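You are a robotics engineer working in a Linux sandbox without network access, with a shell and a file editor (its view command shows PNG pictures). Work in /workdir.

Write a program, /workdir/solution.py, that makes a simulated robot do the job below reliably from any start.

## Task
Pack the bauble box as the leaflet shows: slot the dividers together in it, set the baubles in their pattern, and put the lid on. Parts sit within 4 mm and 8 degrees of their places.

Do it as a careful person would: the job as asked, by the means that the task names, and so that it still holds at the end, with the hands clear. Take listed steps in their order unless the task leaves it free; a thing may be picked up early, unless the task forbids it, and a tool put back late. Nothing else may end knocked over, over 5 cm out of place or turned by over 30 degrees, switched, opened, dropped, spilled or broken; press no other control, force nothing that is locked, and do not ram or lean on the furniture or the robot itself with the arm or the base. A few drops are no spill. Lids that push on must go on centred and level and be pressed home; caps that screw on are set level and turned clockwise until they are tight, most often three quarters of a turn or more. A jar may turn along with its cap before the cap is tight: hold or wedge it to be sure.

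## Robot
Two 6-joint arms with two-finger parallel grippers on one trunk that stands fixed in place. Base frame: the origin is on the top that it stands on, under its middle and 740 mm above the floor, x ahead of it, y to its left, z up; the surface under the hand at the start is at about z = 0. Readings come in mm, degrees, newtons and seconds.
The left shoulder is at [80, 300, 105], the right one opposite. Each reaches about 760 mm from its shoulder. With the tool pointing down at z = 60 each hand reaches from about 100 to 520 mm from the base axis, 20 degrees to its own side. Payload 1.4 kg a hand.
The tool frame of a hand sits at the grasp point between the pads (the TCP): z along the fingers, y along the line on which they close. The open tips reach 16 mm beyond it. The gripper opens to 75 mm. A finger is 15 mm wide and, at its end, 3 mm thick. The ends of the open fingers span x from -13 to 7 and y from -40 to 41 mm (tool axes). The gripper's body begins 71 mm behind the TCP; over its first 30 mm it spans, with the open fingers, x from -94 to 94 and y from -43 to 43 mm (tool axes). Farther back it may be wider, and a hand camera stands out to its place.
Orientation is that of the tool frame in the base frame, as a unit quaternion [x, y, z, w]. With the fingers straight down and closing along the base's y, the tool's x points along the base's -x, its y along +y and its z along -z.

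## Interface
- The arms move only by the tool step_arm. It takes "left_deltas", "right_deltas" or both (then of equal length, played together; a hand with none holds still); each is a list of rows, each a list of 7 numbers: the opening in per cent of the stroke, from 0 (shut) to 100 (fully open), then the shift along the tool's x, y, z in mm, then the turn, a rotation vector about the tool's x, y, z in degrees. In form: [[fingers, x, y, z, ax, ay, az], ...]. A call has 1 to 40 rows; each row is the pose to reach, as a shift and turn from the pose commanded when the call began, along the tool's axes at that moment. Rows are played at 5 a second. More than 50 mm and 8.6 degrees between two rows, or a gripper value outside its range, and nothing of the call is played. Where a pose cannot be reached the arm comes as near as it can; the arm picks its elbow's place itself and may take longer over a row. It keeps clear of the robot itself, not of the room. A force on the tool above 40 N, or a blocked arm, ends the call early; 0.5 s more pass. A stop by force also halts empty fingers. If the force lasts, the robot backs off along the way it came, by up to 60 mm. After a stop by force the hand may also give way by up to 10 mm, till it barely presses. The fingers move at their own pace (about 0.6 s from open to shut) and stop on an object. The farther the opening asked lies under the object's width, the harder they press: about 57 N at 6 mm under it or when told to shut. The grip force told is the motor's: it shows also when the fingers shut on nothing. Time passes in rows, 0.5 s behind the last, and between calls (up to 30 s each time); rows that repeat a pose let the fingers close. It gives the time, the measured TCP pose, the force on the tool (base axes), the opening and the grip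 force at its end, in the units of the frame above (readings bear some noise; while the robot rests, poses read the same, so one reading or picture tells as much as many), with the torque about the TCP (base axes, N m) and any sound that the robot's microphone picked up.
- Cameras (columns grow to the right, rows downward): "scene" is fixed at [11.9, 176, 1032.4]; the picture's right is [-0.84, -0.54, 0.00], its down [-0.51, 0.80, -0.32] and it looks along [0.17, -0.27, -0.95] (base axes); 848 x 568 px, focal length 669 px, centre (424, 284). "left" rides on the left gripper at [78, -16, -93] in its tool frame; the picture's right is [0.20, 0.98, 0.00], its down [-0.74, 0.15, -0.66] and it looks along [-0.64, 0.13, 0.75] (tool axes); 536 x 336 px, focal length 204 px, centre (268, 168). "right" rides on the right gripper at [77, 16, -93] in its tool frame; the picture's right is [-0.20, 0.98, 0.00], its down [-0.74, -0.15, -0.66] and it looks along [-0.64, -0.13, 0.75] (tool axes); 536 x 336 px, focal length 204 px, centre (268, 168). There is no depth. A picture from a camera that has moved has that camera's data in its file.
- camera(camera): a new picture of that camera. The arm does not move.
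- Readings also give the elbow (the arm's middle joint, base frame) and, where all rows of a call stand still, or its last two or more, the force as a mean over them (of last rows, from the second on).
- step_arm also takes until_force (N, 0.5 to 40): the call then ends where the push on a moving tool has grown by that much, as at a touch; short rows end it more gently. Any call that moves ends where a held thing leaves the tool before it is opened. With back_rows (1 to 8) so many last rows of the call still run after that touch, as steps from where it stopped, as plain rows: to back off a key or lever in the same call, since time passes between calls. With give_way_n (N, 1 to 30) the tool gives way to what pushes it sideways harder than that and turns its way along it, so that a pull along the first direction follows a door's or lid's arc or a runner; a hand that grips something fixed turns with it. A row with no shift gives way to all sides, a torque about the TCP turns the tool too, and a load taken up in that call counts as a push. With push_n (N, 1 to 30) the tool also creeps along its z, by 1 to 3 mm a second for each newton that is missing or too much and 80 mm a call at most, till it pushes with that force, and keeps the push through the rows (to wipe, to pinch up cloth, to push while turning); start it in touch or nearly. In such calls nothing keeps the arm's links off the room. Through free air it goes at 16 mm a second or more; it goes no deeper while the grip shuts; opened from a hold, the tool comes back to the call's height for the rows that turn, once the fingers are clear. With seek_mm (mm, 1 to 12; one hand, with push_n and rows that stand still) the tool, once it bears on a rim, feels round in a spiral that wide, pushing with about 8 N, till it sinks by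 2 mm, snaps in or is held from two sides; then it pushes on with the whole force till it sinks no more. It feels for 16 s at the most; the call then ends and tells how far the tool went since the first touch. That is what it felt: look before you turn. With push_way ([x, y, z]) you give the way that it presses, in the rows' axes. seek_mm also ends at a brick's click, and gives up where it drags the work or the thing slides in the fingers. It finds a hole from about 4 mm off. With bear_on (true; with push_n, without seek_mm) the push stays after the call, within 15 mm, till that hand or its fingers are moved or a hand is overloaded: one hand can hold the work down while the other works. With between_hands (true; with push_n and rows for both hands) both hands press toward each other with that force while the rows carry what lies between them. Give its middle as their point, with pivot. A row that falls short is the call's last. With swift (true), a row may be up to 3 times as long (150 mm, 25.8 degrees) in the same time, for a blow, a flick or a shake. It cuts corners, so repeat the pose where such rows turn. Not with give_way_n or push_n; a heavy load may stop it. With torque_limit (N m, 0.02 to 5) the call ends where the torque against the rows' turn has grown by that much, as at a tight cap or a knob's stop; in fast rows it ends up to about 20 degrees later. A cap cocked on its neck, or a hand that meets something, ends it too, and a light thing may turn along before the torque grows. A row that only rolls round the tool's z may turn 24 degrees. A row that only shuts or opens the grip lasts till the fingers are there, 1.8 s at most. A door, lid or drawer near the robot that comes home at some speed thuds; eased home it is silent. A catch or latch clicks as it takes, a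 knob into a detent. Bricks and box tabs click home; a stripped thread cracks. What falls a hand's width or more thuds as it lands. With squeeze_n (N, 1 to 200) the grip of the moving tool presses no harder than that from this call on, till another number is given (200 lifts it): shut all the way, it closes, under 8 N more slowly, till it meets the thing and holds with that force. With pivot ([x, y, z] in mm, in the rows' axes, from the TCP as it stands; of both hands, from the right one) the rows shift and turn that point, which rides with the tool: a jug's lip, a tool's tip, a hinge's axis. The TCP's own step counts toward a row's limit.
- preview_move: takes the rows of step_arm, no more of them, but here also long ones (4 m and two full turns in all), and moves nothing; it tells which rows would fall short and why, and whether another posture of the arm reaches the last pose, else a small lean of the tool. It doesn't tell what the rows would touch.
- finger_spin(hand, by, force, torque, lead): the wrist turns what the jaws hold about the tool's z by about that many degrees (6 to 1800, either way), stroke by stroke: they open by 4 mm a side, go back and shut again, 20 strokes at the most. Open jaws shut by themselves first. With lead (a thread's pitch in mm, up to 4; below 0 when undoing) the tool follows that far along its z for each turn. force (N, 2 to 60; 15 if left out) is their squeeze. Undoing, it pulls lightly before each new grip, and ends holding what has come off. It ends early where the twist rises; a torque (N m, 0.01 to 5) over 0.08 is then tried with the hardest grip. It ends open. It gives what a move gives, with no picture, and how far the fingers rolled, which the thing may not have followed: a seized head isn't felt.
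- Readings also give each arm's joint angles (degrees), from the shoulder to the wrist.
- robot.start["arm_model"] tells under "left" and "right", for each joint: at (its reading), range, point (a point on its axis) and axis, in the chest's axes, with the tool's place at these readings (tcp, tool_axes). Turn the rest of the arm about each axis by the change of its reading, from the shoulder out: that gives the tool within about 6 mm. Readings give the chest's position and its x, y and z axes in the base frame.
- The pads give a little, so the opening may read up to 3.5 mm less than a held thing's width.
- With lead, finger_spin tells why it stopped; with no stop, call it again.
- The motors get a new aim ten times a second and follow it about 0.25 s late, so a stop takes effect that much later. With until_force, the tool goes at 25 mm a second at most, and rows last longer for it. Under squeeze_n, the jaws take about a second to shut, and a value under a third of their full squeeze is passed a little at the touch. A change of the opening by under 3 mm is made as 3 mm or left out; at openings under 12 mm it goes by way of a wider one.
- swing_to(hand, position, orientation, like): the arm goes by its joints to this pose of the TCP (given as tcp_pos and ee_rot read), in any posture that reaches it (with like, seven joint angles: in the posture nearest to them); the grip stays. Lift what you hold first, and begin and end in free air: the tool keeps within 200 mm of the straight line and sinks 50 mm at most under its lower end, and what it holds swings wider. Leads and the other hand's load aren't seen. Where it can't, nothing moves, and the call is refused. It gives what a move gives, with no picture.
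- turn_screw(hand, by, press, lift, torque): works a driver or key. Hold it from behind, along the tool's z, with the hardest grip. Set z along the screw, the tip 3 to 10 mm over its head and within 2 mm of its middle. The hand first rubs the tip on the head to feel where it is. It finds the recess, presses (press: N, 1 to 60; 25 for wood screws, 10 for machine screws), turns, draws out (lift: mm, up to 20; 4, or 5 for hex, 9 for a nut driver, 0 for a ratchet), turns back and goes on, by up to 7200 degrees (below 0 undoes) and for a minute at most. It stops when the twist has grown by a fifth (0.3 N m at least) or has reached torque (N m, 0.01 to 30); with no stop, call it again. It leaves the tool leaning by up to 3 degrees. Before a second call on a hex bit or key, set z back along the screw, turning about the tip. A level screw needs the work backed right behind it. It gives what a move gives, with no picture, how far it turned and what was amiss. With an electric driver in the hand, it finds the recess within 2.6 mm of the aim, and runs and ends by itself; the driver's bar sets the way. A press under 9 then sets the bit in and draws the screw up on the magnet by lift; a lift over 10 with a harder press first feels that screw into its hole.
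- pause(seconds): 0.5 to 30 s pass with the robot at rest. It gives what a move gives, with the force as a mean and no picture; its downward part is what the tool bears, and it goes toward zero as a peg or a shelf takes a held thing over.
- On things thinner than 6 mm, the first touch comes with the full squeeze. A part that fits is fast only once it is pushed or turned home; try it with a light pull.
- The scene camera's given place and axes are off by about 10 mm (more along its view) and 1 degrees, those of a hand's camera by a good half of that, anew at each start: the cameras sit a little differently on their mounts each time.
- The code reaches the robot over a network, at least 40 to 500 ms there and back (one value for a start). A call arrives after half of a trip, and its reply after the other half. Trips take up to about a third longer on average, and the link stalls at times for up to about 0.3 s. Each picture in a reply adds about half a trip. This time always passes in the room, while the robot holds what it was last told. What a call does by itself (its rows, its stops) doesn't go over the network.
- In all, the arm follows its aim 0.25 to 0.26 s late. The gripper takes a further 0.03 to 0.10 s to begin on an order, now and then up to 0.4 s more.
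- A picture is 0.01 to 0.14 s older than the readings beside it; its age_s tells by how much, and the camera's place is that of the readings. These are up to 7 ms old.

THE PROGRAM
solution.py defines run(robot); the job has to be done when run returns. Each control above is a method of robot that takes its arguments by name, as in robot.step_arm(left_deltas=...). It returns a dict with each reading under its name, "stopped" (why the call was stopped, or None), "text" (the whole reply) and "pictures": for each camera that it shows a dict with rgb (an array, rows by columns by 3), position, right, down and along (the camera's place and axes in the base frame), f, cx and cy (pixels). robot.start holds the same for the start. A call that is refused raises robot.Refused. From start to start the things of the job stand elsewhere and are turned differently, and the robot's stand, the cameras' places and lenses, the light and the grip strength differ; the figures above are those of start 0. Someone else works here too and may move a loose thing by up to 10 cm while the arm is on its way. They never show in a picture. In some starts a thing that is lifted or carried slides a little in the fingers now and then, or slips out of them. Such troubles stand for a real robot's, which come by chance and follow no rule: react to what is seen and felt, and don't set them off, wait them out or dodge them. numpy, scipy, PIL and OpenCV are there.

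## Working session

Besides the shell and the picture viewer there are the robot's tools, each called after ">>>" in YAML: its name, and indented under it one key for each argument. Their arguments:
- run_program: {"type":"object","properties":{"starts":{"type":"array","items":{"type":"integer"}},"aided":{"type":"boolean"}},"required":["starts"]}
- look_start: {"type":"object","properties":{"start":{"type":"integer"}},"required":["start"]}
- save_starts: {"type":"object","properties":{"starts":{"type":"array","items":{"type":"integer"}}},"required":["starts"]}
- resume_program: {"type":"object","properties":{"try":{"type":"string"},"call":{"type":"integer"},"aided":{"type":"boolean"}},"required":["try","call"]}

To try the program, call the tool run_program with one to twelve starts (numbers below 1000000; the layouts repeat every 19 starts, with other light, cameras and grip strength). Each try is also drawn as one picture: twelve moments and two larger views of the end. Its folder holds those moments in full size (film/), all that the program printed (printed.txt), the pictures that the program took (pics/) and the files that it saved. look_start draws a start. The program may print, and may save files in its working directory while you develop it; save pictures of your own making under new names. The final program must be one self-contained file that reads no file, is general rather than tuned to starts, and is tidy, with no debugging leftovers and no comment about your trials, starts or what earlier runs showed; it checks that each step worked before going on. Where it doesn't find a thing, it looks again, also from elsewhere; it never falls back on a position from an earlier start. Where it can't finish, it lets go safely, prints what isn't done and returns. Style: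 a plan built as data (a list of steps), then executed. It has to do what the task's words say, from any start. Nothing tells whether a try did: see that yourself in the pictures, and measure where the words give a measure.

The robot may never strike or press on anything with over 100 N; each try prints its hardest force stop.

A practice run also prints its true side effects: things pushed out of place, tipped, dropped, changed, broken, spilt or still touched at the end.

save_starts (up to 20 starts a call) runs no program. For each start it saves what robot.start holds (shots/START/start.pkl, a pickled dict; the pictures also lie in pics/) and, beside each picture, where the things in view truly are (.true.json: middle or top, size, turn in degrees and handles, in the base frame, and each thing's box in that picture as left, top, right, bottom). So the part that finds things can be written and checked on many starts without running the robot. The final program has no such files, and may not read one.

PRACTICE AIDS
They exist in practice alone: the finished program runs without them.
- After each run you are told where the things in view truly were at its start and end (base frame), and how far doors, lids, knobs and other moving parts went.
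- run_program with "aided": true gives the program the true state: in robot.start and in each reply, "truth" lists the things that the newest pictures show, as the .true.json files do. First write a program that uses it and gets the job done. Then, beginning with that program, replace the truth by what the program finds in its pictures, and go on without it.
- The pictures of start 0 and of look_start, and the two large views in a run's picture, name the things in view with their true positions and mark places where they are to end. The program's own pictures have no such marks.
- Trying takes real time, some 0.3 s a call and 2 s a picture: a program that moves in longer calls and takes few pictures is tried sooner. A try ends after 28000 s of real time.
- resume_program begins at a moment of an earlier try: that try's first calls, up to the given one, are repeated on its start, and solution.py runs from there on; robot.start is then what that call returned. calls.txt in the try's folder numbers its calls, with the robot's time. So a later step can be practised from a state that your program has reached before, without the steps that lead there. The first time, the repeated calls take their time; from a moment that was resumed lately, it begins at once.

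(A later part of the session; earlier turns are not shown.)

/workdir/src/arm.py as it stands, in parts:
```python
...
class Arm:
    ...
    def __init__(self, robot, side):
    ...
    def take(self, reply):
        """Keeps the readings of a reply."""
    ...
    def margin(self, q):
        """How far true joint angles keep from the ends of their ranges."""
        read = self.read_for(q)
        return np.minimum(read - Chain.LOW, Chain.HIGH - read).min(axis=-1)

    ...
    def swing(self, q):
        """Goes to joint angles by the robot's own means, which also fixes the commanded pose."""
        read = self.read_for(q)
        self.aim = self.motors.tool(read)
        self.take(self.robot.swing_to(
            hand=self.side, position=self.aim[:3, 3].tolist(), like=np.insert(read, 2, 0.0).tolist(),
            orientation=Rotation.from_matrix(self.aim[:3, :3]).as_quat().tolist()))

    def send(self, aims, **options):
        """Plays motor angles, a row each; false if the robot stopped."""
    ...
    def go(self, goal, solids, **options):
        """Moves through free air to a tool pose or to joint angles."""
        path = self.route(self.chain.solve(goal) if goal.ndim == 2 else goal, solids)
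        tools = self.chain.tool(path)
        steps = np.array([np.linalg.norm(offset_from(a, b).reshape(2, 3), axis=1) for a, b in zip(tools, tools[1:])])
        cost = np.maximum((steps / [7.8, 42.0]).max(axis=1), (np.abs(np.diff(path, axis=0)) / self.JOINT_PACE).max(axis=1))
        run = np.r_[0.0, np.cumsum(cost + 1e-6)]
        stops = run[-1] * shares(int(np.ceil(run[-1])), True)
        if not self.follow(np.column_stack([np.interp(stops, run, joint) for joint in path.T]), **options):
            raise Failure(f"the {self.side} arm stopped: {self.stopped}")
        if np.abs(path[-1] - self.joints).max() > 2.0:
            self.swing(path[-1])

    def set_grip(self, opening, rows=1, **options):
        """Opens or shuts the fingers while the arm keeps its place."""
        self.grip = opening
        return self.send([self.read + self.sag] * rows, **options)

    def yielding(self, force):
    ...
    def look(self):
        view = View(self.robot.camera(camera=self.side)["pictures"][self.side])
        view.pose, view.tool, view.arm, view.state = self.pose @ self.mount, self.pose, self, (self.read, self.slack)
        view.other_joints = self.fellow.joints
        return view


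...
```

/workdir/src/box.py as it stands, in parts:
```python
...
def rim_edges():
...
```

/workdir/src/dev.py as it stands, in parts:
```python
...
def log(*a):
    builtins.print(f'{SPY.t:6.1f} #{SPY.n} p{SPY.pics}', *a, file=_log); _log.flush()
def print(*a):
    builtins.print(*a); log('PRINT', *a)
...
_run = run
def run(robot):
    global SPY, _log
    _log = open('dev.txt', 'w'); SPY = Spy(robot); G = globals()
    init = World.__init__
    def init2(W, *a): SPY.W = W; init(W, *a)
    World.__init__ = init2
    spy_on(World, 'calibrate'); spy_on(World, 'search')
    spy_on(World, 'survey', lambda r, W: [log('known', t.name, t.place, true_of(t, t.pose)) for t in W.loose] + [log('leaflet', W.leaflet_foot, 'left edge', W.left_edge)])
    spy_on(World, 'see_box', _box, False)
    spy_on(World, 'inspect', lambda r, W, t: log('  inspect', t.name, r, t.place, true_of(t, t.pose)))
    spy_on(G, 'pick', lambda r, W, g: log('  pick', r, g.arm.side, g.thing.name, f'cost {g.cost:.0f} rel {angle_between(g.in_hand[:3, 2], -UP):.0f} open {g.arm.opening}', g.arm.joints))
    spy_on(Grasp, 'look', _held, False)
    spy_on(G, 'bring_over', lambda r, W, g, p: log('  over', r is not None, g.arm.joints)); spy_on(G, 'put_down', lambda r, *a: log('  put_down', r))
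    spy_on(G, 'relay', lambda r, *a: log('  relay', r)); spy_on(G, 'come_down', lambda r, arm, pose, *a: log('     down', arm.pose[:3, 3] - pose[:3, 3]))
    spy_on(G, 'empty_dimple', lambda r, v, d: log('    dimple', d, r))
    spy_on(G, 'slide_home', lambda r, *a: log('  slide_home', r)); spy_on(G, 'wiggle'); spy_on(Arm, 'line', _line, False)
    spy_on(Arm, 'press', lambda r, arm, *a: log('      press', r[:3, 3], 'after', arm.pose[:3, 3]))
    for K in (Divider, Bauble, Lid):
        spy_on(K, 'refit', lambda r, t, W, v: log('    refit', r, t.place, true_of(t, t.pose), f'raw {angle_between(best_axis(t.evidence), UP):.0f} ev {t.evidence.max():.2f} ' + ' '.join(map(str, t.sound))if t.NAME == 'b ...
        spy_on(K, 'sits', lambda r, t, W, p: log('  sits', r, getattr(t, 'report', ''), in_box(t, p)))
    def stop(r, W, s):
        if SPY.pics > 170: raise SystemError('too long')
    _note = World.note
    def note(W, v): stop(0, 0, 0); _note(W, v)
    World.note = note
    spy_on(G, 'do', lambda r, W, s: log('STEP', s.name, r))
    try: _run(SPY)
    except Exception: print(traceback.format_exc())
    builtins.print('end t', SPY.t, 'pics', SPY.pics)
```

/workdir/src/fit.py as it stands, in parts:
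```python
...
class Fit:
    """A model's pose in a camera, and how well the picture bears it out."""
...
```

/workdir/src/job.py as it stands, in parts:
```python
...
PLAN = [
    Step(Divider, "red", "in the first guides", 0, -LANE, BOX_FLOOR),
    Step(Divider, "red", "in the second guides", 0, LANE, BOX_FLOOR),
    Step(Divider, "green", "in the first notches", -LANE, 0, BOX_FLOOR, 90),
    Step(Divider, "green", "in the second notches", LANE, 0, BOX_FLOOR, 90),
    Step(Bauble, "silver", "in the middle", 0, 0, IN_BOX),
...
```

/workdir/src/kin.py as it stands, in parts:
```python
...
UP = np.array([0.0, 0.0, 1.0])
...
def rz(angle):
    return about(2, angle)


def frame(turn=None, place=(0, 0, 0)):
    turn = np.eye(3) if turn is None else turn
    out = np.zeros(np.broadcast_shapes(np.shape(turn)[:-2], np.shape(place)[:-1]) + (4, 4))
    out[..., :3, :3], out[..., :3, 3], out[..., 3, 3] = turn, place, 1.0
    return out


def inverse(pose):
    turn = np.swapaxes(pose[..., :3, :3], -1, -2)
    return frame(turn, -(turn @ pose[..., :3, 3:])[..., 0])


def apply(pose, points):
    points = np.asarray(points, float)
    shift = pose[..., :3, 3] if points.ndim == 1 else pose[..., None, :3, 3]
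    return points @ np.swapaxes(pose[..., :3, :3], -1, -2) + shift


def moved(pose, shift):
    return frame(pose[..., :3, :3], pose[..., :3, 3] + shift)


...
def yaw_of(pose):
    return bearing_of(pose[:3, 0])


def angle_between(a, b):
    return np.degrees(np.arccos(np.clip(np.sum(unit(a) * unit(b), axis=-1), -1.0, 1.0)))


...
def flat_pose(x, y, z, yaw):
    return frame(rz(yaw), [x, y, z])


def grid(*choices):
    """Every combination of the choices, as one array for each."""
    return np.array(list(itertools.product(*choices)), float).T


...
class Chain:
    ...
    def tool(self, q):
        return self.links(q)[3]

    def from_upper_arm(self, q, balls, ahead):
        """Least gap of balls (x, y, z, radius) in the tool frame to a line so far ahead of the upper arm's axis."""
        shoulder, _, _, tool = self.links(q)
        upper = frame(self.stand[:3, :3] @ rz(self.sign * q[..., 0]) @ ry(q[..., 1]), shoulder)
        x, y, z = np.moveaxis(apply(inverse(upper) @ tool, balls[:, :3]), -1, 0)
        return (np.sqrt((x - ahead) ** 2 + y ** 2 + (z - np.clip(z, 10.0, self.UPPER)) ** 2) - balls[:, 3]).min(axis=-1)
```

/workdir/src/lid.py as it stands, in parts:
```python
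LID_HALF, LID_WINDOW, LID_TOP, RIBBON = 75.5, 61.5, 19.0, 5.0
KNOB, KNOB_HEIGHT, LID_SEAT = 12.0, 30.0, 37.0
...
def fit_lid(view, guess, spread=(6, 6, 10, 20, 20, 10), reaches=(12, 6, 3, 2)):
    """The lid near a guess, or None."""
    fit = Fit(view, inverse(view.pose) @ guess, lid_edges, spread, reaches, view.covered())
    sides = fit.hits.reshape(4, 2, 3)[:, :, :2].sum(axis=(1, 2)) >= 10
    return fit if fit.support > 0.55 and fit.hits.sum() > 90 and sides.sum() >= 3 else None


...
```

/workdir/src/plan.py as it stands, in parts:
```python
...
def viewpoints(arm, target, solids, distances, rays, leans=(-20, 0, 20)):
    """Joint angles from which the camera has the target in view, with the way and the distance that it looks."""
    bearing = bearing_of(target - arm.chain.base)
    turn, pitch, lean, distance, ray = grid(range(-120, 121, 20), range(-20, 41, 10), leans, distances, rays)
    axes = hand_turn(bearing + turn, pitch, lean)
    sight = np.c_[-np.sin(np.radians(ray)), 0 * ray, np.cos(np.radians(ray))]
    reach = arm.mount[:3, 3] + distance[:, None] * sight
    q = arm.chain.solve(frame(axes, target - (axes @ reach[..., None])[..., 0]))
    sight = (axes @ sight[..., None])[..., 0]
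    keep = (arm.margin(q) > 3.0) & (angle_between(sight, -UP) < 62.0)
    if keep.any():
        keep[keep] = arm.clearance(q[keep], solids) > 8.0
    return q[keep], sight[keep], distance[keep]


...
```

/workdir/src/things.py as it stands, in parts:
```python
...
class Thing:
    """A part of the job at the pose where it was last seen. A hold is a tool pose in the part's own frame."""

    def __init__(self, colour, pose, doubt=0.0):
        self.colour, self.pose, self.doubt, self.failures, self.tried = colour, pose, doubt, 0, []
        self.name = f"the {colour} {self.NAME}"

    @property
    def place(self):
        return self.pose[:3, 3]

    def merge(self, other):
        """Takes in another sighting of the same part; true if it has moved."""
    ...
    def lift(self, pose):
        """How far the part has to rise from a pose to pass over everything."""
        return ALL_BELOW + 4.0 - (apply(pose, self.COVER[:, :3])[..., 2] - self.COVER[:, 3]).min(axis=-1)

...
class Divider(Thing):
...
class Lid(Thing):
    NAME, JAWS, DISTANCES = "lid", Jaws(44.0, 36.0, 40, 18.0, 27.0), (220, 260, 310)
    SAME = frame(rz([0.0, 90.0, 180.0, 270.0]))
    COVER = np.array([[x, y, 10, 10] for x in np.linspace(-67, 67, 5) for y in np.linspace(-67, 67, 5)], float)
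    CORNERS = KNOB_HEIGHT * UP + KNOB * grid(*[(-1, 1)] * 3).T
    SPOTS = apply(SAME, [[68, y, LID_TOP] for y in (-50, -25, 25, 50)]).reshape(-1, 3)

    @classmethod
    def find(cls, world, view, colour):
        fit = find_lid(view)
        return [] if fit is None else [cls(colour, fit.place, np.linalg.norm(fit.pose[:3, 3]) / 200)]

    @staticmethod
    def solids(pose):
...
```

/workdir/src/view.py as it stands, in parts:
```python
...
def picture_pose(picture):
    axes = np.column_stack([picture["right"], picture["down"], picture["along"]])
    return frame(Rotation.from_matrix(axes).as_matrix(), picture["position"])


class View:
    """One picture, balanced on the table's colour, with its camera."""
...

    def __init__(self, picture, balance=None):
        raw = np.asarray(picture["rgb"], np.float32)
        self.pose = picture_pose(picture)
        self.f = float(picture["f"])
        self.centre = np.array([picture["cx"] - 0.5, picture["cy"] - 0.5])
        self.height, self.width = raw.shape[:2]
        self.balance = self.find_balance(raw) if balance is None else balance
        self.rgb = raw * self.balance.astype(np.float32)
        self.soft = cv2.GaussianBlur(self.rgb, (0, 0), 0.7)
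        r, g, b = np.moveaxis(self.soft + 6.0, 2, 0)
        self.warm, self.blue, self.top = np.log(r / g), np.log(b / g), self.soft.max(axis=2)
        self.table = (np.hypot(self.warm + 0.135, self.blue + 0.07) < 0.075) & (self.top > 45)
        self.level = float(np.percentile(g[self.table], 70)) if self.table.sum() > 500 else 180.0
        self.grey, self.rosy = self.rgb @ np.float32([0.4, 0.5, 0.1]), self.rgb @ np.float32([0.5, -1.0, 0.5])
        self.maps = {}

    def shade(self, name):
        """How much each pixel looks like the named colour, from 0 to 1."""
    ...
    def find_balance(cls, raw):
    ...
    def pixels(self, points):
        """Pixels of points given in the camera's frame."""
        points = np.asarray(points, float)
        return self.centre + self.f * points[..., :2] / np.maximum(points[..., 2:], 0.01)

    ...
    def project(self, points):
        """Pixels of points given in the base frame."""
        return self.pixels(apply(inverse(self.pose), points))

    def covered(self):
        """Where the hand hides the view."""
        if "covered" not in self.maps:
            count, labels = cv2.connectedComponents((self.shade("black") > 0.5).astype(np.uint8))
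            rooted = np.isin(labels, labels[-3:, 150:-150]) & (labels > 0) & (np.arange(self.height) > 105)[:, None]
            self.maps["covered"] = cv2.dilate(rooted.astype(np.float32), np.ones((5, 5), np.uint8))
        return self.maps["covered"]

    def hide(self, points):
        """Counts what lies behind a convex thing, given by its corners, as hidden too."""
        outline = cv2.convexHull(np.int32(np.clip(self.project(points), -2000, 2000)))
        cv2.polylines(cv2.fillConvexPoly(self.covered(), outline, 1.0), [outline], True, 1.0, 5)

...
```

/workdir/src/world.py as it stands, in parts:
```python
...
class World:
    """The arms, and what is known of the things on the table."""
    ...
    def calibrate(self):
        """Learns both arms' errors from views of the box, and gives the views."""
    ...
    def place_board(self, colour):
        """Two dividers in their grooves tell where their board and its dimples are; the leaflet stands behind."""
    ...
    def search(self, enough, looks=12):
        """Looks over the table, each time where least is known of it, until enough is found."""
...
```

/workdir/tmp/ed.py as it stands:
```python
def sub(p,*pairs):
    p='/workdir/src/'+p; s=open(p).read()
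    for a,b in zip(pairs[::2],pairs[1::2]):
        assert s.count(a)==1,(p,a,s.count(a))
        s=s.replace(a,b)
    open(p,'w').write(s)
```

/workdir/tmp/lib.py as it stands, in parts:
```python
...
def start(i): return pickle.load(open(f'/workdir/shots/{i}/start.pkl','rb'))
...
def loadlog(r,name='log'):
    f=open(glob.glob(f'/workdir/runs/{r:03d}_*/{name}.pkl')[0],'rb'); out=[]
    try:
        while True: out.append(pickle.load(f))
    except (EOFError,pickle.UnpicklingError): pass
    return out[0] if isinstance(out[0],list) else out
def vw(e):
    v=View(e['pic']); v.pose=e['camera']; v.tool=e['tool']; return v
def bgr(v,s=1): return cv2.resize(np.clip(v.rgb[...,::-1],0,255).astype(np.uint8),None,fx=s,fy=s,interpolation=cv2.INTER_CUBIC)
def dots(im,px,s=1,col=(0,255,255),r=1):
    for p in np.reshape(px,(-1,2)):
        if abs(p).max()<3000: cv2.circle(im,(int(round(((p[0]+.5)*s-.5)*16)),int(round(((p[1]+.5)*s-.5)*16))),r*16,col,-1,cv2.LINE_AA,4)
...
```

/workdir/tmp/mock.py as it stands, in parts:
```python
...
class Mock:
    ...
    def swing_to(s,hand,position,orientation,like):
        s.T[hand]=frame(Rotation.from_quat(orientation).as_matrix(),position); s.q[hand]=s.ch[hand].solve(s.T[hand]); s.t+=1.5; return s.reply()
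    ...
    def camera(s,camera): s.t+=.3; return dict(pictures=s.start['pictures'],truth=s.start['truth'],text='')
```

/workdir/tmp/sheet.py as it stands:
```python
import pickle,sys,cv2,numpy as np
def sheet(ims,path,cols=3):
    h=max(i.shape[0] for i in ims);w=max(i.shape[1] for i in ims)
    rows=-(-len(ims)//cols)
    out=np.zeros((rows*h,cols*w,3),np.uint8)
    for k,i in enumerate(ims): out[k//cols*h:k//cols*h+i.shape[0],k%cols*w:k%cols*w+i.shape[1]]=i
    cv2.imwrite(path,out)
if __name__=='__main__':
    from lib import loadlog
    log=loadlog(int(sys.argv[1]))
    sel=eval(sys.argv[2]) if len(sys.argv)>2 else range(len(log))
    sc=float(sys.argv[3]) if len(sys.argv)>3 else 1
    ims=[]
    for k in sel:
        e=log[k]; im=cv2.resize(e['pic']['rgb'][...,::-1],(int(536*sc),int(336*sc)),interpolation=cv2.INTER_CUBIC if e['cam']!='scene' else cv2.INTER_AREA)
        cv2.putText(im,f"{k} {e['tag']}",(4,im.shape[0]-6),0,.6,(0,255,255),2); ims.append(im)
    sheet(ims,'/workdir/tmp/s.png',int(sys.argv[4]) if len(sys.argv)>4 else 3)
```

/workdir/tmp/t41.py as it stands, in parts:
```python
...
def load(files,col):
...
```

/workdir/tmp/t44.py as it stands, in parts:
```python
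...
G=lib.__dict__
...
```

```bash
cd /workdir && mv runs/016_start5 runs/916_start5; sed -n '/STEP green divider in the second/,$p' runs/016_start0/dev.txt | cut -c1-170 | grep -v "inspect\|  over\|STEP" | head -120; echo; tail -22 runs/916_start5/dev.txt | cut -c1-250 | head -12
```

```text
 268.9 #140 p35     refit True [ 171.2 -331.5   18.1] | est-true [0.2 0.5 0.1] tilt 0/0 raw 1 ev 2.30 True 1.0 0.68 0.76
 275.1 #142 p36     refit True [ 170.6 -330.4   18.2] | est-true [-0.4  1.6  0.2] tilt 0/0 raw 1 ev 4.07 True 1.0 0.95 0.57
 282.6 #147 p36      down [-0.6 -0.2 -0.3]
 284.1 #149 p37     held open 7.8 [ 3.8 -0.  34.6] | est-true [-0.9  0.8  1. ] tilt 0/1 
 286.9 #150 p37   pick None right the silver bauble cost 3 rel 10 open 7.7 [-15.8 -33.4 128.2  76.9  94.5  23.9]
 290.6 #152 p38     held open 7.7 [ 3.7  0.  34.4] | est-true [ 0.1 -0.   1.7] tilt 0/1 
 297.0 #156 p38      down [-0.4  0.1  0.5]
 302.4 #160 p39   sits True (np.float64(3.124049933737044), np.float64(2.708700513367308)) SLOT| est-true [ 0. -1.  0.] tilt 0/0
 305.2 #162 p40     refit True [ 299.6 -263.7   30. ] | est-true [-1.4  0.3  0. ] tilt 0/0 raw 3 ev 2.40 True 1.0 1.0 0.93
 308.6 #164 p41     refit True [ 301.3 -263.7   30.1] | est-true [0.3 0.3 0.1] tilt 0/0 raw 2 ev 4.35 True 1.0 0.98 0.89
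 315.8 #169 p41      down [-0.3 -0.1 -0.3]
 317.3 #171 p42     held open 8.2 [ 9.9 -0.3 34.8] | est-true [-0.1  0.1  0.6] tilt 0/2 
 319.9 #172 p42   pick None right the gold bauble cost 0 rel 20 open 8.2 [  8.6 -13.5 117.8  56.7  89.4  -1.2]
 322.6 #174 p43     held open 8.2 [ 9.7 -0.1 34.7] | est-true [ 0.5 -0.6  1.3] tilt 0/2 
 328.9 #178 p43      down [-0.3 -0.1 -0.2]
 334.8 #182 p44   sits True (np.float64(0.8589246977851522), np.float64(2.7715638294313747)) SLOT| est-true [-0.4  0.   0. ] tilt 0/0
 337.8 #184 p45     refit True [ 131.3 -251.5   17.8] | est-true [ 0.3  0.5 -0.2] tilt 0/0 raw 1 ev 2.39 True 1.0 1.0 1.0
 347.6 #187 p46     refit True [ 132.8 -251.7   17.8] | est-true [ 1.8  0.3 -0.2] tilt 0/0 raw 2 ev 3.59 True 0.58 0.89 0.99
 350.5 #188 p46       line come_down z 65 miss [ 0.1  0.9 -6.1] [ 0.   0.4 -0.2] F [ 1.3 -3.7  1.2]
 356.1 #193 p46      down [0.1 0.8 0.2]
 357.5 #195 p47     held open 7.8 [21.4  0.2 28.5] | est-true [ 2.9  0.4 -0.2] tilt 0/1 
 360.3 #196 p47   pick None left the gold bauble cost 8 rel 41 open 7.7 [ 77.1  43.   53.3  47.6  68.2 -25.6]
 363.1 #198 p48     held open 7.7 [21.5  0.1 28.1] | est-true [ 1.6  0.4 -0.2] tilt 0/1 
 363.1 #198 p48     box [ 240.8 -100.9   -0.7] yaw 53.3 tilt 0.2 lanes 1.7 ([239.0, -102.0, 27.0], 54.0)
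 368.5 #201 p48      down [ 0.2 -0.7  0.7]
 375.6 #205 p49   sits True (np.float64(0.9045636458038909), np.float64(2.495226550517997)) SLOT| est-true [-1.  -0.4  0. ] tilt 0/0
 382.5 #208 p50     refit True [ 182.1 -397.6   18.1] | est-true [0.1 1.4 0.1] tilt 0/0 raw 2 ev 2.26 True 1.0 1.0 0.93
 385.9 #210 p51     refit True [ 181.3 -398.4   17.9] | est-true [-0.7  0.6 -0.1] tilt 0/0 raw 2 ev 4.12 True 1.0 1.0 0.94
 392.4 #214 p51      down [-0.2  0.6 -0.5]
 393.9 #216 p52     held open 8.0 [ 5.4  0.1 34.7] | est-true [-1.1  0.9  0.6] tilt 0/1 
 396.8 #217 p52   pick None right the gold bauble cost 1 rel 15 open 8.0 [-35.8 -28.1 125.8  70.4  96.8  23.3]
 401.0 #219 p53     held open 8.0 [ 5.5  0.1 34.2] | est-true [-0.5  0.4  1.5] tilt 0/1 
 408.3 #224 p53      down [ 0.2 -0.   0.6]
 413.6 #228 p54   sits True (np.float64(1.9259641593912045), np.float64(2.861061279450924)) SLOT| est-true [ 0.4 -1.   0. ] tilt 0/0
 417.6 #230 p55     refit True [ 359.1 -392.2   30. ] | est-true [-0.9  0.8  0. ] tilt 0/0 raw 2 ev 2.25 True 1.0 1.0 0.93
 421.6 #232 p56     refit True [ 359.8 -393.3   30.1] | est-true [-0.2 -0.3  0.1] tilt 0/0 raw 1 ev 4.00 True 1.0 1.0 0.93
 425.7 #234 p56      down [-0.4  0.3 -0.8]
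 426.7 #235 p56   pick EXC right the gold bauble cost 0 rel 20 open 13.8 [-16.3   3.4 115.8  42.   91.5   3.1]
 426.7 #235 p56 PRINT gold bauble at the fourth side: the fingers missed the gold bauble
 431.9 #239 p57     refit True [ 360.5 -393.1   30. ] | est-true [-0.5  0.9  0. ] tilt 0/0 raw 1 ev 6.14 True 1.0 1.0 0.93
 436.6 #241 p58     refit True [ 361.4 -393.7   29.9] | est-true [ 0.4  0.3 -0.1] tilt 0/0 raw 1 ev 8.17 True 1.0 1.0 0.9
 440.7 #243 p58      down [-0.3  0.3 -0.2]
 442.2 #245 p59     held open 8.0 [ 6.  -0.1 35.8] | est-true [-0.3 -0.4  0.5] tilt 0/1 
 444.9 #246 p59   pick None right the gold bauble cost 1 rel 15 open 8.0 [-16.8   7.5  97.6  63.   83.6 -26.1]
 447.7 #248 p60     held open 8.0 [ 6.3 -0.  35.5] | est-true [0.3 0.3 0.7] tilt 0/1 
 453.9 #252 p60      down [-0.3 -0.5 -0. ]
 459.5 #256 p61   sits True (np.float64(0.9155066558861608), np.float64(2.299323499452943)) SLOT| est-true [0.  0.4 0. ] tilt 0/0
 462.7 #258 p62     refit True [ 362.9 -264.6   30.3] | est-true [-0.1  0.4  0.3] tilt 0/0 raw 0 ev 3.31 True 1.0 1.0 0.95
 466.8 #260 p63     refit True [ 363.2 -265.3   30.2] | est-true [ 0.2 -0.3  0.2] tilt 0/0 raw 1 ev 5.14 True 1.0 0.87 0.88
 470.9 #262 p63      down [ 0.1  0.2 -0.2]
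 472.4 #264 p64     held open 8.0 [10.4 -0.3 34.9] | est-true [ 0.3 -0.2  0.7] tilt 0/2 
 475.1 #265 p64   pick None right the red bauble cost 0 rel 20 open 7.8 [  6.4   0.2 106.   55.1  88.5  -3.5]
 477.7 #267 p65     held open 7.8 [10.1 -0.3 34.6] | est-true [ 0.6 -0.6  1.2] tilt 0/2 
 485.2 #272 p65      down [-0.8 -0.3  0.2]
 490.6 #276 p66   sits True (np.float64(3.5533257083543215), np.float64(3.386612143753355)) SLOT| est-true [0.6 0.6 0. ] tilt 0/0
 494.0 #278 p67     refit True [ 298.1 -327.4   30.2] | est-true [-0.9  0.6  0.2] tilt 0/0 raw 1 ev 2.83 True 1.0 1.0 0.94
 497.4 #280 p68     refit True [ 300.4 -327.9   30.3] | est-true [1.4 0.1 0.3] tilt 0/0 raw 2 ev 4.62 True 1.0 0.98 0.85
 502.5 #283 p68      down [-0.4  0.2 -0.2]
 503.6 #285 p69     held open 10.9 [10.4 -0.1 34.7] | est-true [-0.9  0.6  0.4] tilt 0/0 
 506.2 #286 p69   pick None right the red bauble cost 0 rel 21 open 7.8 [ -5.8 -14.5 118.6  56.4  91.4   3.9]
 509.5 #288 p70     held open 7.8 [10.7 -0.2 34.5] | est-true [ 0.8 -0.8  1.2] tilt 1/1 
 518.7 #295 p70      down [-0.8 -0.7  0.2]
 524.5 #299 p71   sits True (np.float64(2.444761127576355), np.float64(3.4683540433745326)) SLOT| est-true [ 0.4 -0.4  0. ] tilt 0/0
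 528.5 #301 p72     refit True [ 360.7 -328.3   30.4] | est-true [-0.3  0.7  0.4] tilt 0/0 raw 1 ev 3.18 True 1.0 1.0 0.95
 532.7 #303 p73     refit True [ 361.6 -329.7   30.1] | est-true [ 0.6 -0.7  0.1] tilt 0/0 raw 1 ev 5.16 True 1.0 0.95 0.85
 536.8 #305 p73      down [ 0.  -0.2 -0.7]
 537.8 #307 p74     held open 12.2 [10.   0.  34.1] | est-true [-1.6  0.3  0.5] tilt 0/2 
 540.5 #308 p74   pick None right the red bauble cost 0 rel 20 open 7.5 [ -5.6  -1.  107.2  54.7  88.1  -5. ]
 543.1 #310 p75     held open 7.5 [10.1  0.1 33.8] | est-true [-0.7 -0.5  0.9] tilt 0/2 
 549.4 #314 p75      down [-0.5  0.5  1.1]
 555.4 #318 p76   sits True (np.float64(2.0218465287063405), np.float64(3.0429264483395135)) SLOT| est-true [-0.6 -0.6  0. ] tilt 0/0
 558.4 #320 p77     refit True [ 296.5 -391.4   30.2] | est-true [-1.5  0.6  0.2] tilt 0/0 raw 0 ev 3.21 True 1.0 1.0 0.93
 561.6 #322 p78     refit True [ 298.  -391.4   30.1] | est-true [0.  0.6 0.1] tilt 0/0 raw 1 ev 4.94 True 1.0 0.98 0.84
 565.7 #324 p78      down [ 0.7  0.2 -0.8]
 566.8 #326 p79     held open 12.8 [11.5 -0.  33.9] | est-true [-1.2  0.1  0. ] tilt 0/2 
 569.5 #327 p79   pick None right the red bauble cost 0 rel 20 open 7.8 [-19.9 -11.3 116.1  56.   90.3  -0.2]
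 572.5 #329 p80     held open 7.8 [11.3 -0.  33.7] | est-true [ 0.1 -0.4  1.4] tilt 1/1 
 580.8 #335 p80      down [-0.5  0.7  1. ]
 586.7 #339 p81   sits True (np.float64(5.250556695394685), np.float64(3.014854989963404)) SLOT| est-true [ 0.6 -1.6  0. ] tilt 0/0
 590.5 #341 p82     refit True [268.9 188.   16.7] | est-true [ 0.9 -0.1  0.7] tilt 0/0 dyaw -0.7 
 602.1 #345 p83     refit True [266.9 189.4  16.8] | est-true [-1.   1.4  0.8] tilt 0/0 dyaw -0.8 
 607.0 #348 p83      down [-0.6  0.3  0.1]
 608.0 #350 p84     held open 23.5 [ 4.4  0.1 37.9] | est-true [-0.7  1.4  0.5] tilt 0/0 dyaw -0.6 
 610.7 #351 p84   pick None left the pink lid cost 3 rel 10 open 22.6 [ 26.7  -5.2 114.4  62.9  92.8  18.8]
 613.9 #353 p85     held open 22.6 [ 4.3  0.1 38. ] | est-true [ 0.5  0.9 -0.2] tilt 0/0 dyaw -0.4 
 613.9 #353 p85     box not seen
 624.4 #357 p87     held open 22.6 [ 4.3  0.1 38. ] | est-true [1.6 1.3 1.1] tilt 1/1 dyaw 0.3 
 624.4 #357 p87     box not seen
 634.7 #361 p89     held open 22.6 [ 4.3  0.1 38. ] | est-true [1.4 1.2 0.1] tilt 0/0 dyaw -0.4 
 634.7 #361 p89     box not seen
 645.1 #365 p91     held open 22.6 [ 4.3  0.1 38. ] | est-true [1.  0.7 0.4] tilt 0/0 dyaw -0.6 
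 645.1 #365 p91     box not seen
 655.5 #369 p93     held open 22.6 [ 4.3  0.1 38. ] | est-true [1.4 1.3 0.5] tilt 0/1 dyaw 0.2 
 655.5 #369 p93     box not seen
 660.8 #371 p94 PRINT pink lid on the box: the box doesn't keep still under the hand
 665.9 #373 p95     held open 22.6 [ 4.3  0.2 38. ] | est-true [1.4 1.4 0. ] tilt 0/0 dyaw -0.5 
 665.9 #373 p95     box not seen
 676.2 #377 p97     held open 22.6 [ 4.3  0.2 38. ] | est-true [1.2 1.9 0.6] tilt 0/1 dyaw -0.5 
 676.2 #377 p97     box not seen
 686.8 #381 p99     held open 22.6 [ 4.3  0.2 38. ] | est-true [1.  1.5 0.6] tilt 0/1 dyaw -0.7 
 686.8 #381 p99     box not seen
 697.4 #385 p101     held open 22.6 [ 4.2  0.2 38. ] | est-true [0.7 1.5 0.6] tilt 0/0 dyaw -0.5 
 697.4 #385 p101     box not seen
 707.7 #389 p103     held open 22.6 [ 4.2  0.2 38. ] | est-true [0.9 1.9 0.5] tilt 1/0 dyaw -0.4 
 707.7 #389 p103     box not seen
 713.0 #391 p104 PRINT pink lid on the box: the box doesn't keep still under the hand
 718.1 #393 p105     held open 22.6 [ 4.2  0.2 38. ] | est-true [1.4 1.6 0.6] tilt 0/0 dyaw 0.3 
 718.1 #393 p105     box not seen
 728.6 #397 p107     held open 22.6 [ 4.2  0.2 38.1] | est-true [1.  1.  0.3] tilt 0/0 dyaw 0.2 
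 728.6 #397 p107     box not seen
 738.9 #401 p109     held open 22.6 [ 4.2  0.2 38. ] | est-true [1.4 1.4 0.3] tilt 0/0 dyaw -0.7 
 738.9 #401 p109     box not seen
 749.4 #405 p111     held open 22.6 [ 4.2  0.2 38. ] | est-true [0.8 1.2 0.2] tilt 0/1 dyaw 0.1 
 749.4 #405 p111     box not seen
 759.9 #409 p113     held open 22.6 [ 4.2  0.2 38.1] | est-true [1.4 1.7 0. ] tilt 0/0 dyaw 0.3 
 759.9 #409 p113     box not seen
 765.1 #411 p114 PRINT pink lid on the box: the box doesn't keep still under the hand
 770.2 #413 p115     held open 22.6 [ 4.2  0.2 38.1] | est-true [0.9 1.1 0.2] tilt 1/1 dyaw 0.3 
 770.2 #413 p115     box not seen
 780.6 #417 p117     held open 22.6 [ 4.1  0.2 38.1] | est-true [0.6 1.4 1. ] tilt 0/0 dyaw -0.7 

 261.4 #141 p34   inspect the silver bauble EXC [ 138.2 -335.3   18.3] | est-true [ 0.6  1.2 -0.1] tilt 119/119
 261.4 #141 p34 PRINT silver bauble in the middle: it found no way there; nothing moved
 263.6 #142 p34    ! None right hand out of reach, approached as far as the arm can: row 6 (row 6: the arm would meet the robot's body; short by 4.0 mm and 1.0 degrees)
 263.6 #142 p34   inspect the silver bauble EXC [ 138.2 -335.3   18.3] | est-true [ 0.6  1.2 -0.1] tilt 119/119
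 263.6 #142 p34 PRINT silver bauble in the middle: it found no way there; nothing moved
 265.8 #143 p34    ! None right hand out of reach, approached as far as the arm can: row 6 (row 6: the arm would meet the robot's body; short by 5.0 mm and 1.0 degrees)
 265.8 #143 p34   inspect the silver bauble EXC [ 138.2 -335.3   18.3] | est-true [ 0.6  1.2 -0.1] tilt 119/119
 265.8 #143 p34 PRINT silver bauble in the middle: it found no way there; nothing moved
 268.5 #144 p34    ! None right hand out of reach, approached as far as the arm can: row 7 (row 7: the arm would meet the robot's body; short by 4.0 mm and 1.0 degrees)
 268.5 #144 p34   inspect the silver bauble EXC [ 138.2 -335.3   18.3] | est-true [ 0.6  1.2 -0.1] tilt 119/119
 268.5 #144 p34 PRINT silver bauble in the middle: it found no way there; nothing moved
 270.9 #145 p34    ! None right hand out of reach, approached as far as the arm can: row 7 (row 7: the arm would meet the robot's body; short by 6.0 mm and 1.0 degrees)
```

```bash
cd /workdir/tmp && python3 sheet.py 16 "[80,83,84,85]" 1.3 2
```

```text
(no output)
```

View /workdir/tmp/s.png

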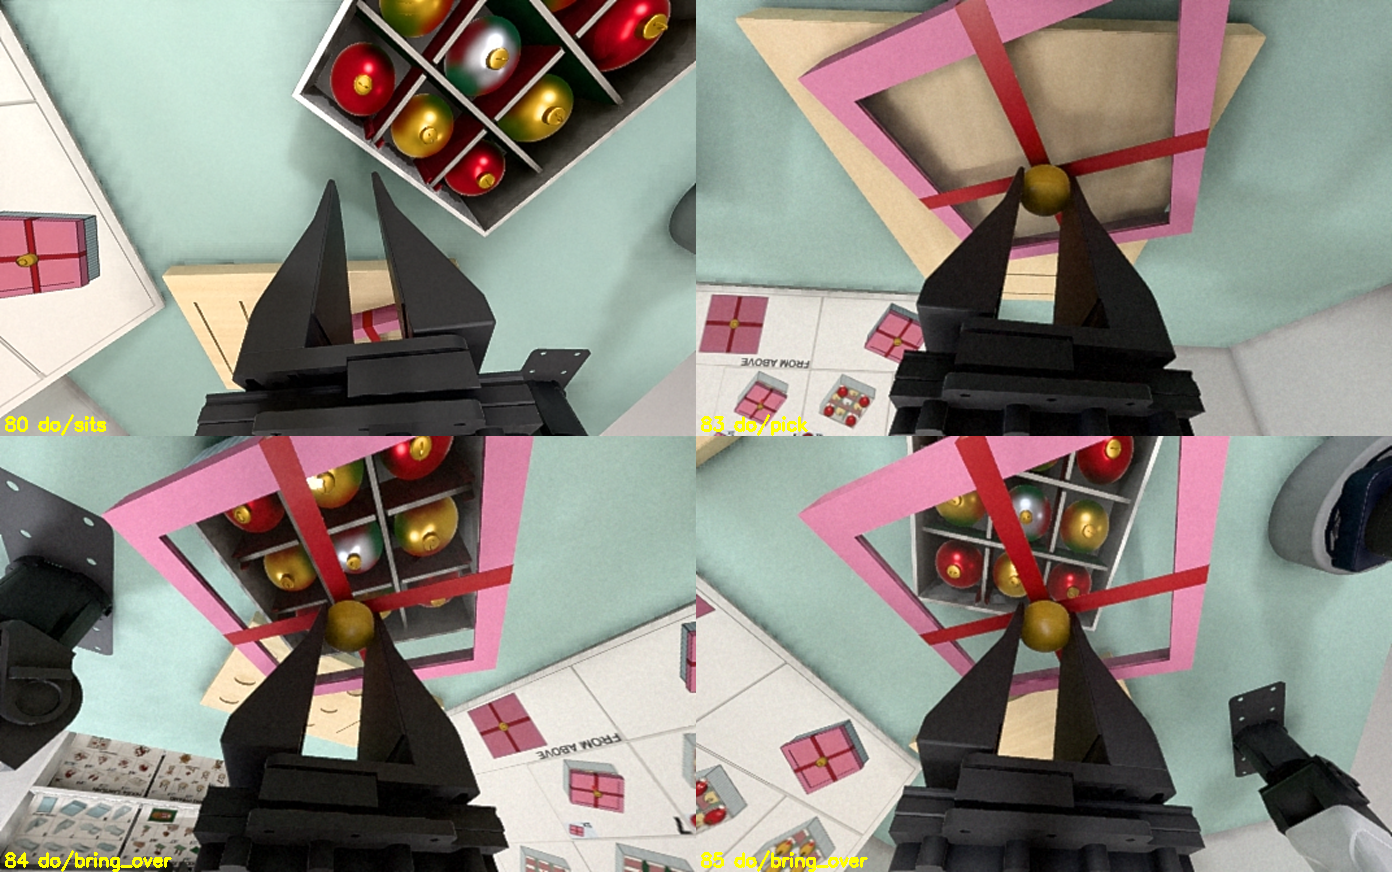

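```bash
cd /workdir/tmp && python3 - <<'EOF'
from ed import sub
sub('things.py','''    CORNERS = KNOB_HEIGHT * UP + KNOB * grid(*[(-1, 1)] * 3).T
''','''    CORNERS = np.vstack([[KNOB_HEIGHT * UP + KNOB * grid(*[(-1, 1)] * 3).T],
                         apply(SAME, grid((LID_WINDOW, LID_HALF), (-LID_HALF, LID_HALF), (0, LID_TOP)).T),
                         apply(SAME, grid((0, LID_HALF), (-RIBBON, RIBBON), (LID_TOP - 2, LID_TOP)).T)])
''')
sub('view.py','''        """Counts what lies behind a convex thing, given by its corners, as hidden too."""
        outline = cv2.convexHull(np.int32(np.clip(self.project(points), -2000, 2000)))
        cv2.polylines(cv2.fillConvexPoly(self.covered(), outline, 1.0), [outline], True, 1.0, 5)''',
'''        """Counts what lies behind a convex thing, or a stack of them, given by its corners, as hidden too."""
        for corners in np.reshape(points, (-1,) + points.shape[-2:]):
            outline = cv2.convexHull(np.int32(np.clip(self.project(corners), -2000, 2000)))
            cv2.polylines(cv2.fillConvexPoly(self.covered(), outline, 1.0), [outline], True, 1.0, 5)''')
EOF
cat > t55.py <<'EOF'
from lib import *
import lib
L=loadlog(16); ims=[]
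for col in ('pale','plain'):
  for i in (84,85,86,87,88,89,93):
    e=L[i]; v=vw(e); v.hide(apply(v.tool@e['held'][1],Lid.CORNERS))
    E=rim_edges()
    for x in E: x.colour=col
    fit=Fit(v,inverse(v.pose)@moved(e['box'],[3,-3,0]),E,[0.4,0.4,10,30,30,1.2],(10,5,3,2),v.covered())
    lid=fit_lid(v,v.tool@e['held'][1],(6,6,6,5,5,5))
    print(col,i,f'z {v.tool[2,3]:.0f}',fit.place[:3,3],round(yaw_of(fit.place),1),round(fit.support,2),fit.hits,fit.looked, np.sqrt(np.diag(fit.covariance))[2:], lid and lid.support)
    if col=='plain' and i<86:
        im=bgr(v,1.3); dots(im,v.pixels(apply(fit.pose,fit.rows[fit.good,:3])),1.3); ims.append(im)
print([t for t in L[85]['truth'] if t['name']=='bauble box'])
cv2.imwrite('s.png',np.hstack(ims))
EOF
python3 t55.py
```

```text
pale 84 z 107 [ 242.61 -104.9     0.  ] 53.4 0.0 [0 0 0 0 0 0 0 0] [0. 0. 0. 0. 0. 0. 0. 0.] [10.  30.  30.   1.2] None
pale 85 z 140 [ 239.02 -100.71   -0.76] 53.3 0.98 [ 4 10 38 35  0  0 12 14] [ 6. 10. 38. 35.  0.  0. 12. 14.] [0.16 0.33 0.21 0.23] None
pale 86 z 109 [ 242.72 -101.81   -0.01] 53.5 0.5 [ 0  0  0  0  2 26  0  7] [ 0.  0.  0.  0. 21. 26. 15.  8.] [0.46 0.89 1.47 1.2 ] None
pale 87 z 143 [ 238.96 -101.09   -0.6 ] 53.4 0.97 [ 4  5 40 36  0  0 12 14] [ 8.  5. 40. 36.  0.  0. 12. 14.] [0.15 0.41 0.22 0.24] None
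pale 88 z 106 [ 241.88 -104.16   -0.  ] 53.4 0.0 [0 0 0 0 0 0 0 0] [0. 0. 0. 0. 0. 0. 0. 0.] [10.  30.  30.   1.2] None
pale 89 z 142 [ 238.78 -100.7    -0.93] 53.3 0.98 [ 6  4 37 34  0  0 14 16] [ 8.  4. 37. 34.  0.  0. 14. 16.] [0.16 0.39 0.21 0.25] None
pale 93 z 143 [ 239.13 -101.27   -0.31] 53.4 0.98 [ 4  2 39 36  0  0 14 16] [ 6.  2. 39. 36.  0.  0. 14. 16.] [0.15 0.45 0.21 0.22] None
plain 84 z 107 [ 242.61 -104.9     0.  ] 53.4 0.0 [0 0 0 0 0 0 0 0] [0. 0. 0. 0. 0. 0. 0. 0.] [10.  30.  30.   1.2] None
plain 85 z 140 [ 239.01 -100.73   -0.76] 53.3 1.0 [ 6 10 38 35  0  0 12 14] [ 6. 10. 38. 35.  0.  0. 12. 14.] [0.16 0.33 0.21 0.23] None
plain 86 z 109 [ 240.94 -100.5    -0.  ] 53.4 0.47 [ 0  0  0  0  3 27  0  2] [ 0.  0.  0.  0. 23. 27. 15.  3.] [0.45 0.89 1.58 1.2 ] None
plain 87 z 143 [ 238.96 -101.09   -0.6 ] 53.4 0.97 [ 5  5 40 36  0  0 12 14] [ 8.  5. 40. 36.  0.  0. 12. 14.] [0.15 0.39 0.22 0.24] None
plain 88 z 106 [ 241.88 -104.16   -0.  ] 53.4 0.0 [0 0 0 0 0 0 0 0] [0. 0. 0. 0. 0. 0. 0. 0.] [10.  30.  30.   1.2] None
plain 89 z 142 [ 238.77 -100.71   -0.92] 53.3 1.0 [ 8  4 37 34  0  0 14 16] [ 8.  4. 37. 34.  0.  0. 14. 16.] [0.16 0.37 0.2  0.25] None
plain 93 z 143 [ 239.12 -101.28   -0.31] 53.4 0.98 [ 4  2 39 36  0  0 14 16] [ 6.  2. 39. 36.  0.  0. 14. 16.] [0.15 0.44 0.21 0.22] None
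[{'name': 'bauble box', 'centre': [239.0, -102.0, 27.0], 'size': [144.0, 144.0, 54.0], 'yaw': 54.0, 'tilt': 0, 'foot_top_z': [0.0, 54.0]}]
```

```bash
cd /workdir/tmp && grep -n "^ 2[45][0-9]\." ../runs/916_start5/dev.txt | cut -c1-260 | head -12; cat > t56.py <<'EOF'
from mock import *
M=loadlog(916,'moves'); r=Mock(5); W=World(r,PLAN); a=W.arms['right']
for m in M[-14:-7]:
    q=np.delete(m[4]['right_joint angles'],2); rows=m[3].get('right_deltas')
    print(m[0],m[1],m[2],q,len(rows or []),np.round(a.motors.from_upper_arm(np.array(q),a.GUARDED,75.),0), rows and np.round(rows[-1]))
EOF
python3 t56.py
```

```text
64: 240.1 #130 p31       press [347.9  71.2  43.1] after [348.1  71.5  43.9]
65: 240.1 #130 p31   slide_home True
66: 245.7 #134 p32     box [352.5  50.4   0.5] yaw 83.0 tilt 0.1 lanes 1.7 ([350.0, 49.0, 27.0], 83.0)
67: 245.7 #134 p32   sits True (array([-1.5, -1.6]), np.float64(0.9215686274509803)) SLOT| est-true [-0.1  1.3  0. ] tilt 0/0 dyaw 0.0
68: 245.7 #134 p32 STEP green divider in the second notches True
69: 250.9 #137 p33     refit True [ 135.4 -335.2   18.2] | est-true [-2.1  1.3 -0.5] tilt 124/119 raw 124 ev 0.11 True 1.0 0.78 0.83
70: 255.0 #139 p34     refit True [ 138.2 -335.3   18.3] | est-true [ 0.6  1.2 -0.1] tilt 119/119 raw 119 ev 0.61 True 1.0 0.8 0.75
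71: 259.2 #140 p34    ! None right hand out of reach, approached as far as the arm can: row 12 (row 12: the arm would meet the robot's body; short by 6.0 mm and 1.0 degrees)
72: 259.2 #140 p34   inspect the silver bauble EXC [ 138.2 -335.3   18.3] | est-true [ 0.6  1.2 -0.1] tilt 119/119
73: 259.2 #140 p34 PRINT silver bauble in the middle: it found no way there; nothing moved
133 step_arm do/sits [36.7 46.5 37.8 83.6 65.5 -9.2] 10 94.0 [ 19. -53. -37. -35. -42.  14. -46.]
135 step_arm do [36.8 46.4 37.9 83.5 65.5 -9.2] 1 94.0 [24. -1.  3. -4.  1. -0. -0.]
136 step_arm do/inspect [-16.   -8.4 122.7  79.5  91.4 -11.6] 13 17.0 [  24.  407.  -77. -109.   20.   17.   55.]
138 step_arm do/inspect [-62.1 -27.  133.2  82.7  61.9 -55.8] 11 9.0 [ 24.  35. -10.   8. -23. -33.   1.]
140 step_arm do/inspect [-17.7 -51.3 129.8  84.7  98.2  23.1] 13 17.0 [ 24.  22.  34. -17.  35.  -4.  29.]
141 step_arm do/inspect [-17.4 -51.7 130.5  84.5  99.   23.7] 6 16.0 [24.  0. -1.  2.  1. -0. -0.]
142 step_arm do/inspect [-15.9 -50.8 130.2  84.5  99.1  25.1] 6 16.0 [24.  3.  1.  2.  0.  1. -0.]
```

```bash
cd /workdir/tmp && python3 - <<'EOF'
from ed import sub
sub('arm.py','''        self.aim = self.motors.tool(read)
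        self.take(self.robot.swing_to(
            hand=self.side, position=self.aim[:3, 3].tolist(), like=np.insert(read, 2, 0.0).tolist(),
            orientation=Rotation.from_matrix(self.aim[:3, :3]).as_quat().tolist()))
''','''        aim = self.motors.tool(read)
        self.take(self.robot.swing_to(hand=self.side, position=aim[:3, 3].tolist(), like=np.insert(read, 2, 0).tolist(),
                                      orientation=Rotation.from_matrix(aim[:3, :3]).as_quat().tolist()))
        self.aim = self.motors.tool(self.read) if self.stopped else aim
''',
'''np.abs(path[-1] - self.joints).max() > 2.0:''','''np.abs(path[-1] - self.joints).max() > 8.0:''',
'''    def set_grip(self, opening, rows=1, **options):
        """Opens or shuts the fingers while the arm keeps its place."""
        self.grip = opening
        return self.send([self.read + self.sag] * rows, **options)
''','''    def set_grip(self, opening, **options):
        """Opens or shuts the fingers while the arm keeps its place, and waits till they rest."""
        self.grip, here = opening, self.read + self.sag
        for _ in range(4):
            before = self.opening
            self.send([here], **options)
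            if min(abs(self.opening - before), abs(self.opening - opening) - 1.0) < 0.8:
                break
''',
'''        view = View(self.robot.camera(camera=self.side)["pictures"][self.side])''','''        view = View(self.robot.camera(camera=self.side)["pictures"][self.side], self.opening)''')
sub('view.py','''    def __init__(self, picture, balance=None):''','''    def __init__(self, picture, opening=75.0):''',
'''        self.pose = picture_pose(picture)
''','''        self.pose, self.opening = picture_pose(picture), opening
''',
'''        self.balance = self.find_balance(raw) if balance is None else balance
        self.rgb = raw * self.balance.astype(np.float32)''','''        self.rgb = raw * self.find_balance(raw).astype(np.float32)''',
'''            count, labels = cv2.connectedComponents((self.shade("black") > 0.5).astype(np.uint8))
            rooted = np.isin(labels, labels[-3:, 150:-150]) & (labels > 0) & (np.arange(self.height) > 105)[:, None]
''','''            rows, columns = np.indices(self.top.shape) - self.centre[::-1, None, None]
            hand = (rows > -62) & (np.abs(columns) < 68 + 0.8 * self.opening + 0.85 * rows)
            _, labels = cv2.connectedComponents(np.uint8(hand & (self.shade("black") > 0.5)))
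            rooted = np.isin(labels, labels[-3:, 150:-150]) & (labels > 0)
''')
sub('plan.py','''    keep = (arm.margin(q) > 3.0) & (angle_between(sight, -UP) < 62.0)''','''    keep = (arm.margin(q) > 3.0) & (q[:, 1] > -40.0) & (angle_between(sight, -UP) < 62.0)''')
sub('things.py','''    """A part of the job at the pose where it was last seen. A hold is a tool pose in the part's own frame."""
''','''    """A part of the job at the pose where it was last seen. A hold is a tool pose in the part's own frame."""

    HEADROOM = 4.0
''','ALL_BELOW + 4.0 - (apply(pose','ALL_BELOW + self.HEADROOM - (apply(pose',
'''    SAME = frame(rz([0.0, 90.0, 180.0, 270.0]))
''','''    SAME, HEADROOM = frame(rz([0.0, 90.0, 180.0, 270.0])), 38.0
''')
s=open('lib.py').read().replace("v=View(e['pic']);","v=View(e['pic'],e.get('opening') or 75.);"); open('lib.py','w').write(s)
sub('dev.py','''    try: _run(SPY)''','''    if robot.start['t'] > 50:
        def resumed(W):
            W.calibrate(); T = {}
            for arm in W.arms.values():
                W.go(arm, np.array([10.0, 0, 95, 70, 90, 0])); arm.look(); T.update({(t['name'], tuple(t['centre'])): t for t in SPY.truth})
            SPY.camera(camera='scene'); T.update({(t['name'], tuple(t['centre'])): t for t in SPY.truth})
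            B = [t for t in T.values() if t['name'] == 'bauble box'][0]; W.box = flat_pose(*B['centre'][:2], 0, B['yaw']); W.lanes = 1.0
            for step in PLAN:
                c = apply(W.box @ step.place, [0, 0, {'divider': 20, 'bauble': 3, 'lid': 21}[step.kind.NAME]])
                if any(step.kind.NAME in t['name'] and 'box' not in t['name'] and np.linalg.norm(c - t['centre']) < 6 for t in T.values()):
                    W.packed[step] = step.kind(step.colour, W.box @ step.place, 1.0)
            for t in json.load(open(f"/workdir/shots/{int(os.getcwd().split('start')[-1].split('_')[0]) % 19}/pics/000_scene.true.json"))['things']:
                if 'divider' in t['name']: W.loose.append(Divider(t['name'].split()[0], flat_pose(*t['centre'][:2], 6, t['yaw'])))
            W.place_board('red'); W.place_board('green'); W.loose = []
            log('resumed with', len(W.packed), W.boards.keys()); W.search(W.all_known, 8)
        import json, os
        World.survey = resumed; _do = G['do']; G['do'] = lambda W, s: s in W.packed or _do(W, s)
    try: _run(SPY)''')
EOF
cat > t57.py <<'EOF'
from lib import *
ims=[]
for r,i in ((16,80),(16,84),(16,85),(16,5),(16,40),(916,32)):
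    e=loadlog(r)[i]; v=vw(e); im=bgr(v); rows,cols=np.indices(v.top.shape)-v.centre[::-1,None,None]
    hand=(rows>-62)&(np.abs(cols)<68+0.8*v.opening+0.85*rows); im[hand,0]//=2; im[v.covered()>0,2]=200; ims.append(im)
cv2.imwrite('s.png',np.vstack([np.hstack(ims[:3]),np.hstack(ims[3:])]))
EOF
python3 t57.py; python3 t44.py "[0,3,13,5]" | cut -c1-200; grep -n "camera" ../runs/016_start0/calls.txt | sed -n '80,83p'; cd ..; ./build.sh src/dev.py
```

```text
0 [ 242. -104.] rL6 rL4 gR5 gR5 sR4 gR0 gL9 gR1 gR0 rR0 rR0 rR0 rR0 pL3 t 429 pics 70 cpu 4
3 [392.  55.] rL3 rL3 gR7 gR6 sL0 gR0 gR1 gL0 ? rL1 rR1 ~rR72 ~rR6 rR0 ? pL3 t 461 pics 71 cpu 6
13 [341. 234.] rL3 rL6 gL8 gL11 sL0 gL0 gL0 gL0 gL1 rL0 rL1 rL0 rL0 pL2 t 418 pics 70 cpu 4
5 [352.  47.] rL3 rL4 gR6 gR9 ~sR154 ~sR39 ~sR5 sR0 gR0 gL1 gR0 gR0 rR1 rR0 rR0 rR1 pL2 t 531 pics 84 cpu 6
329:329 572.8 s camera
339:339 587.0 s camera
341:341 590.7 s camera
345:345 602.4 s camera
2279 solution.py
```

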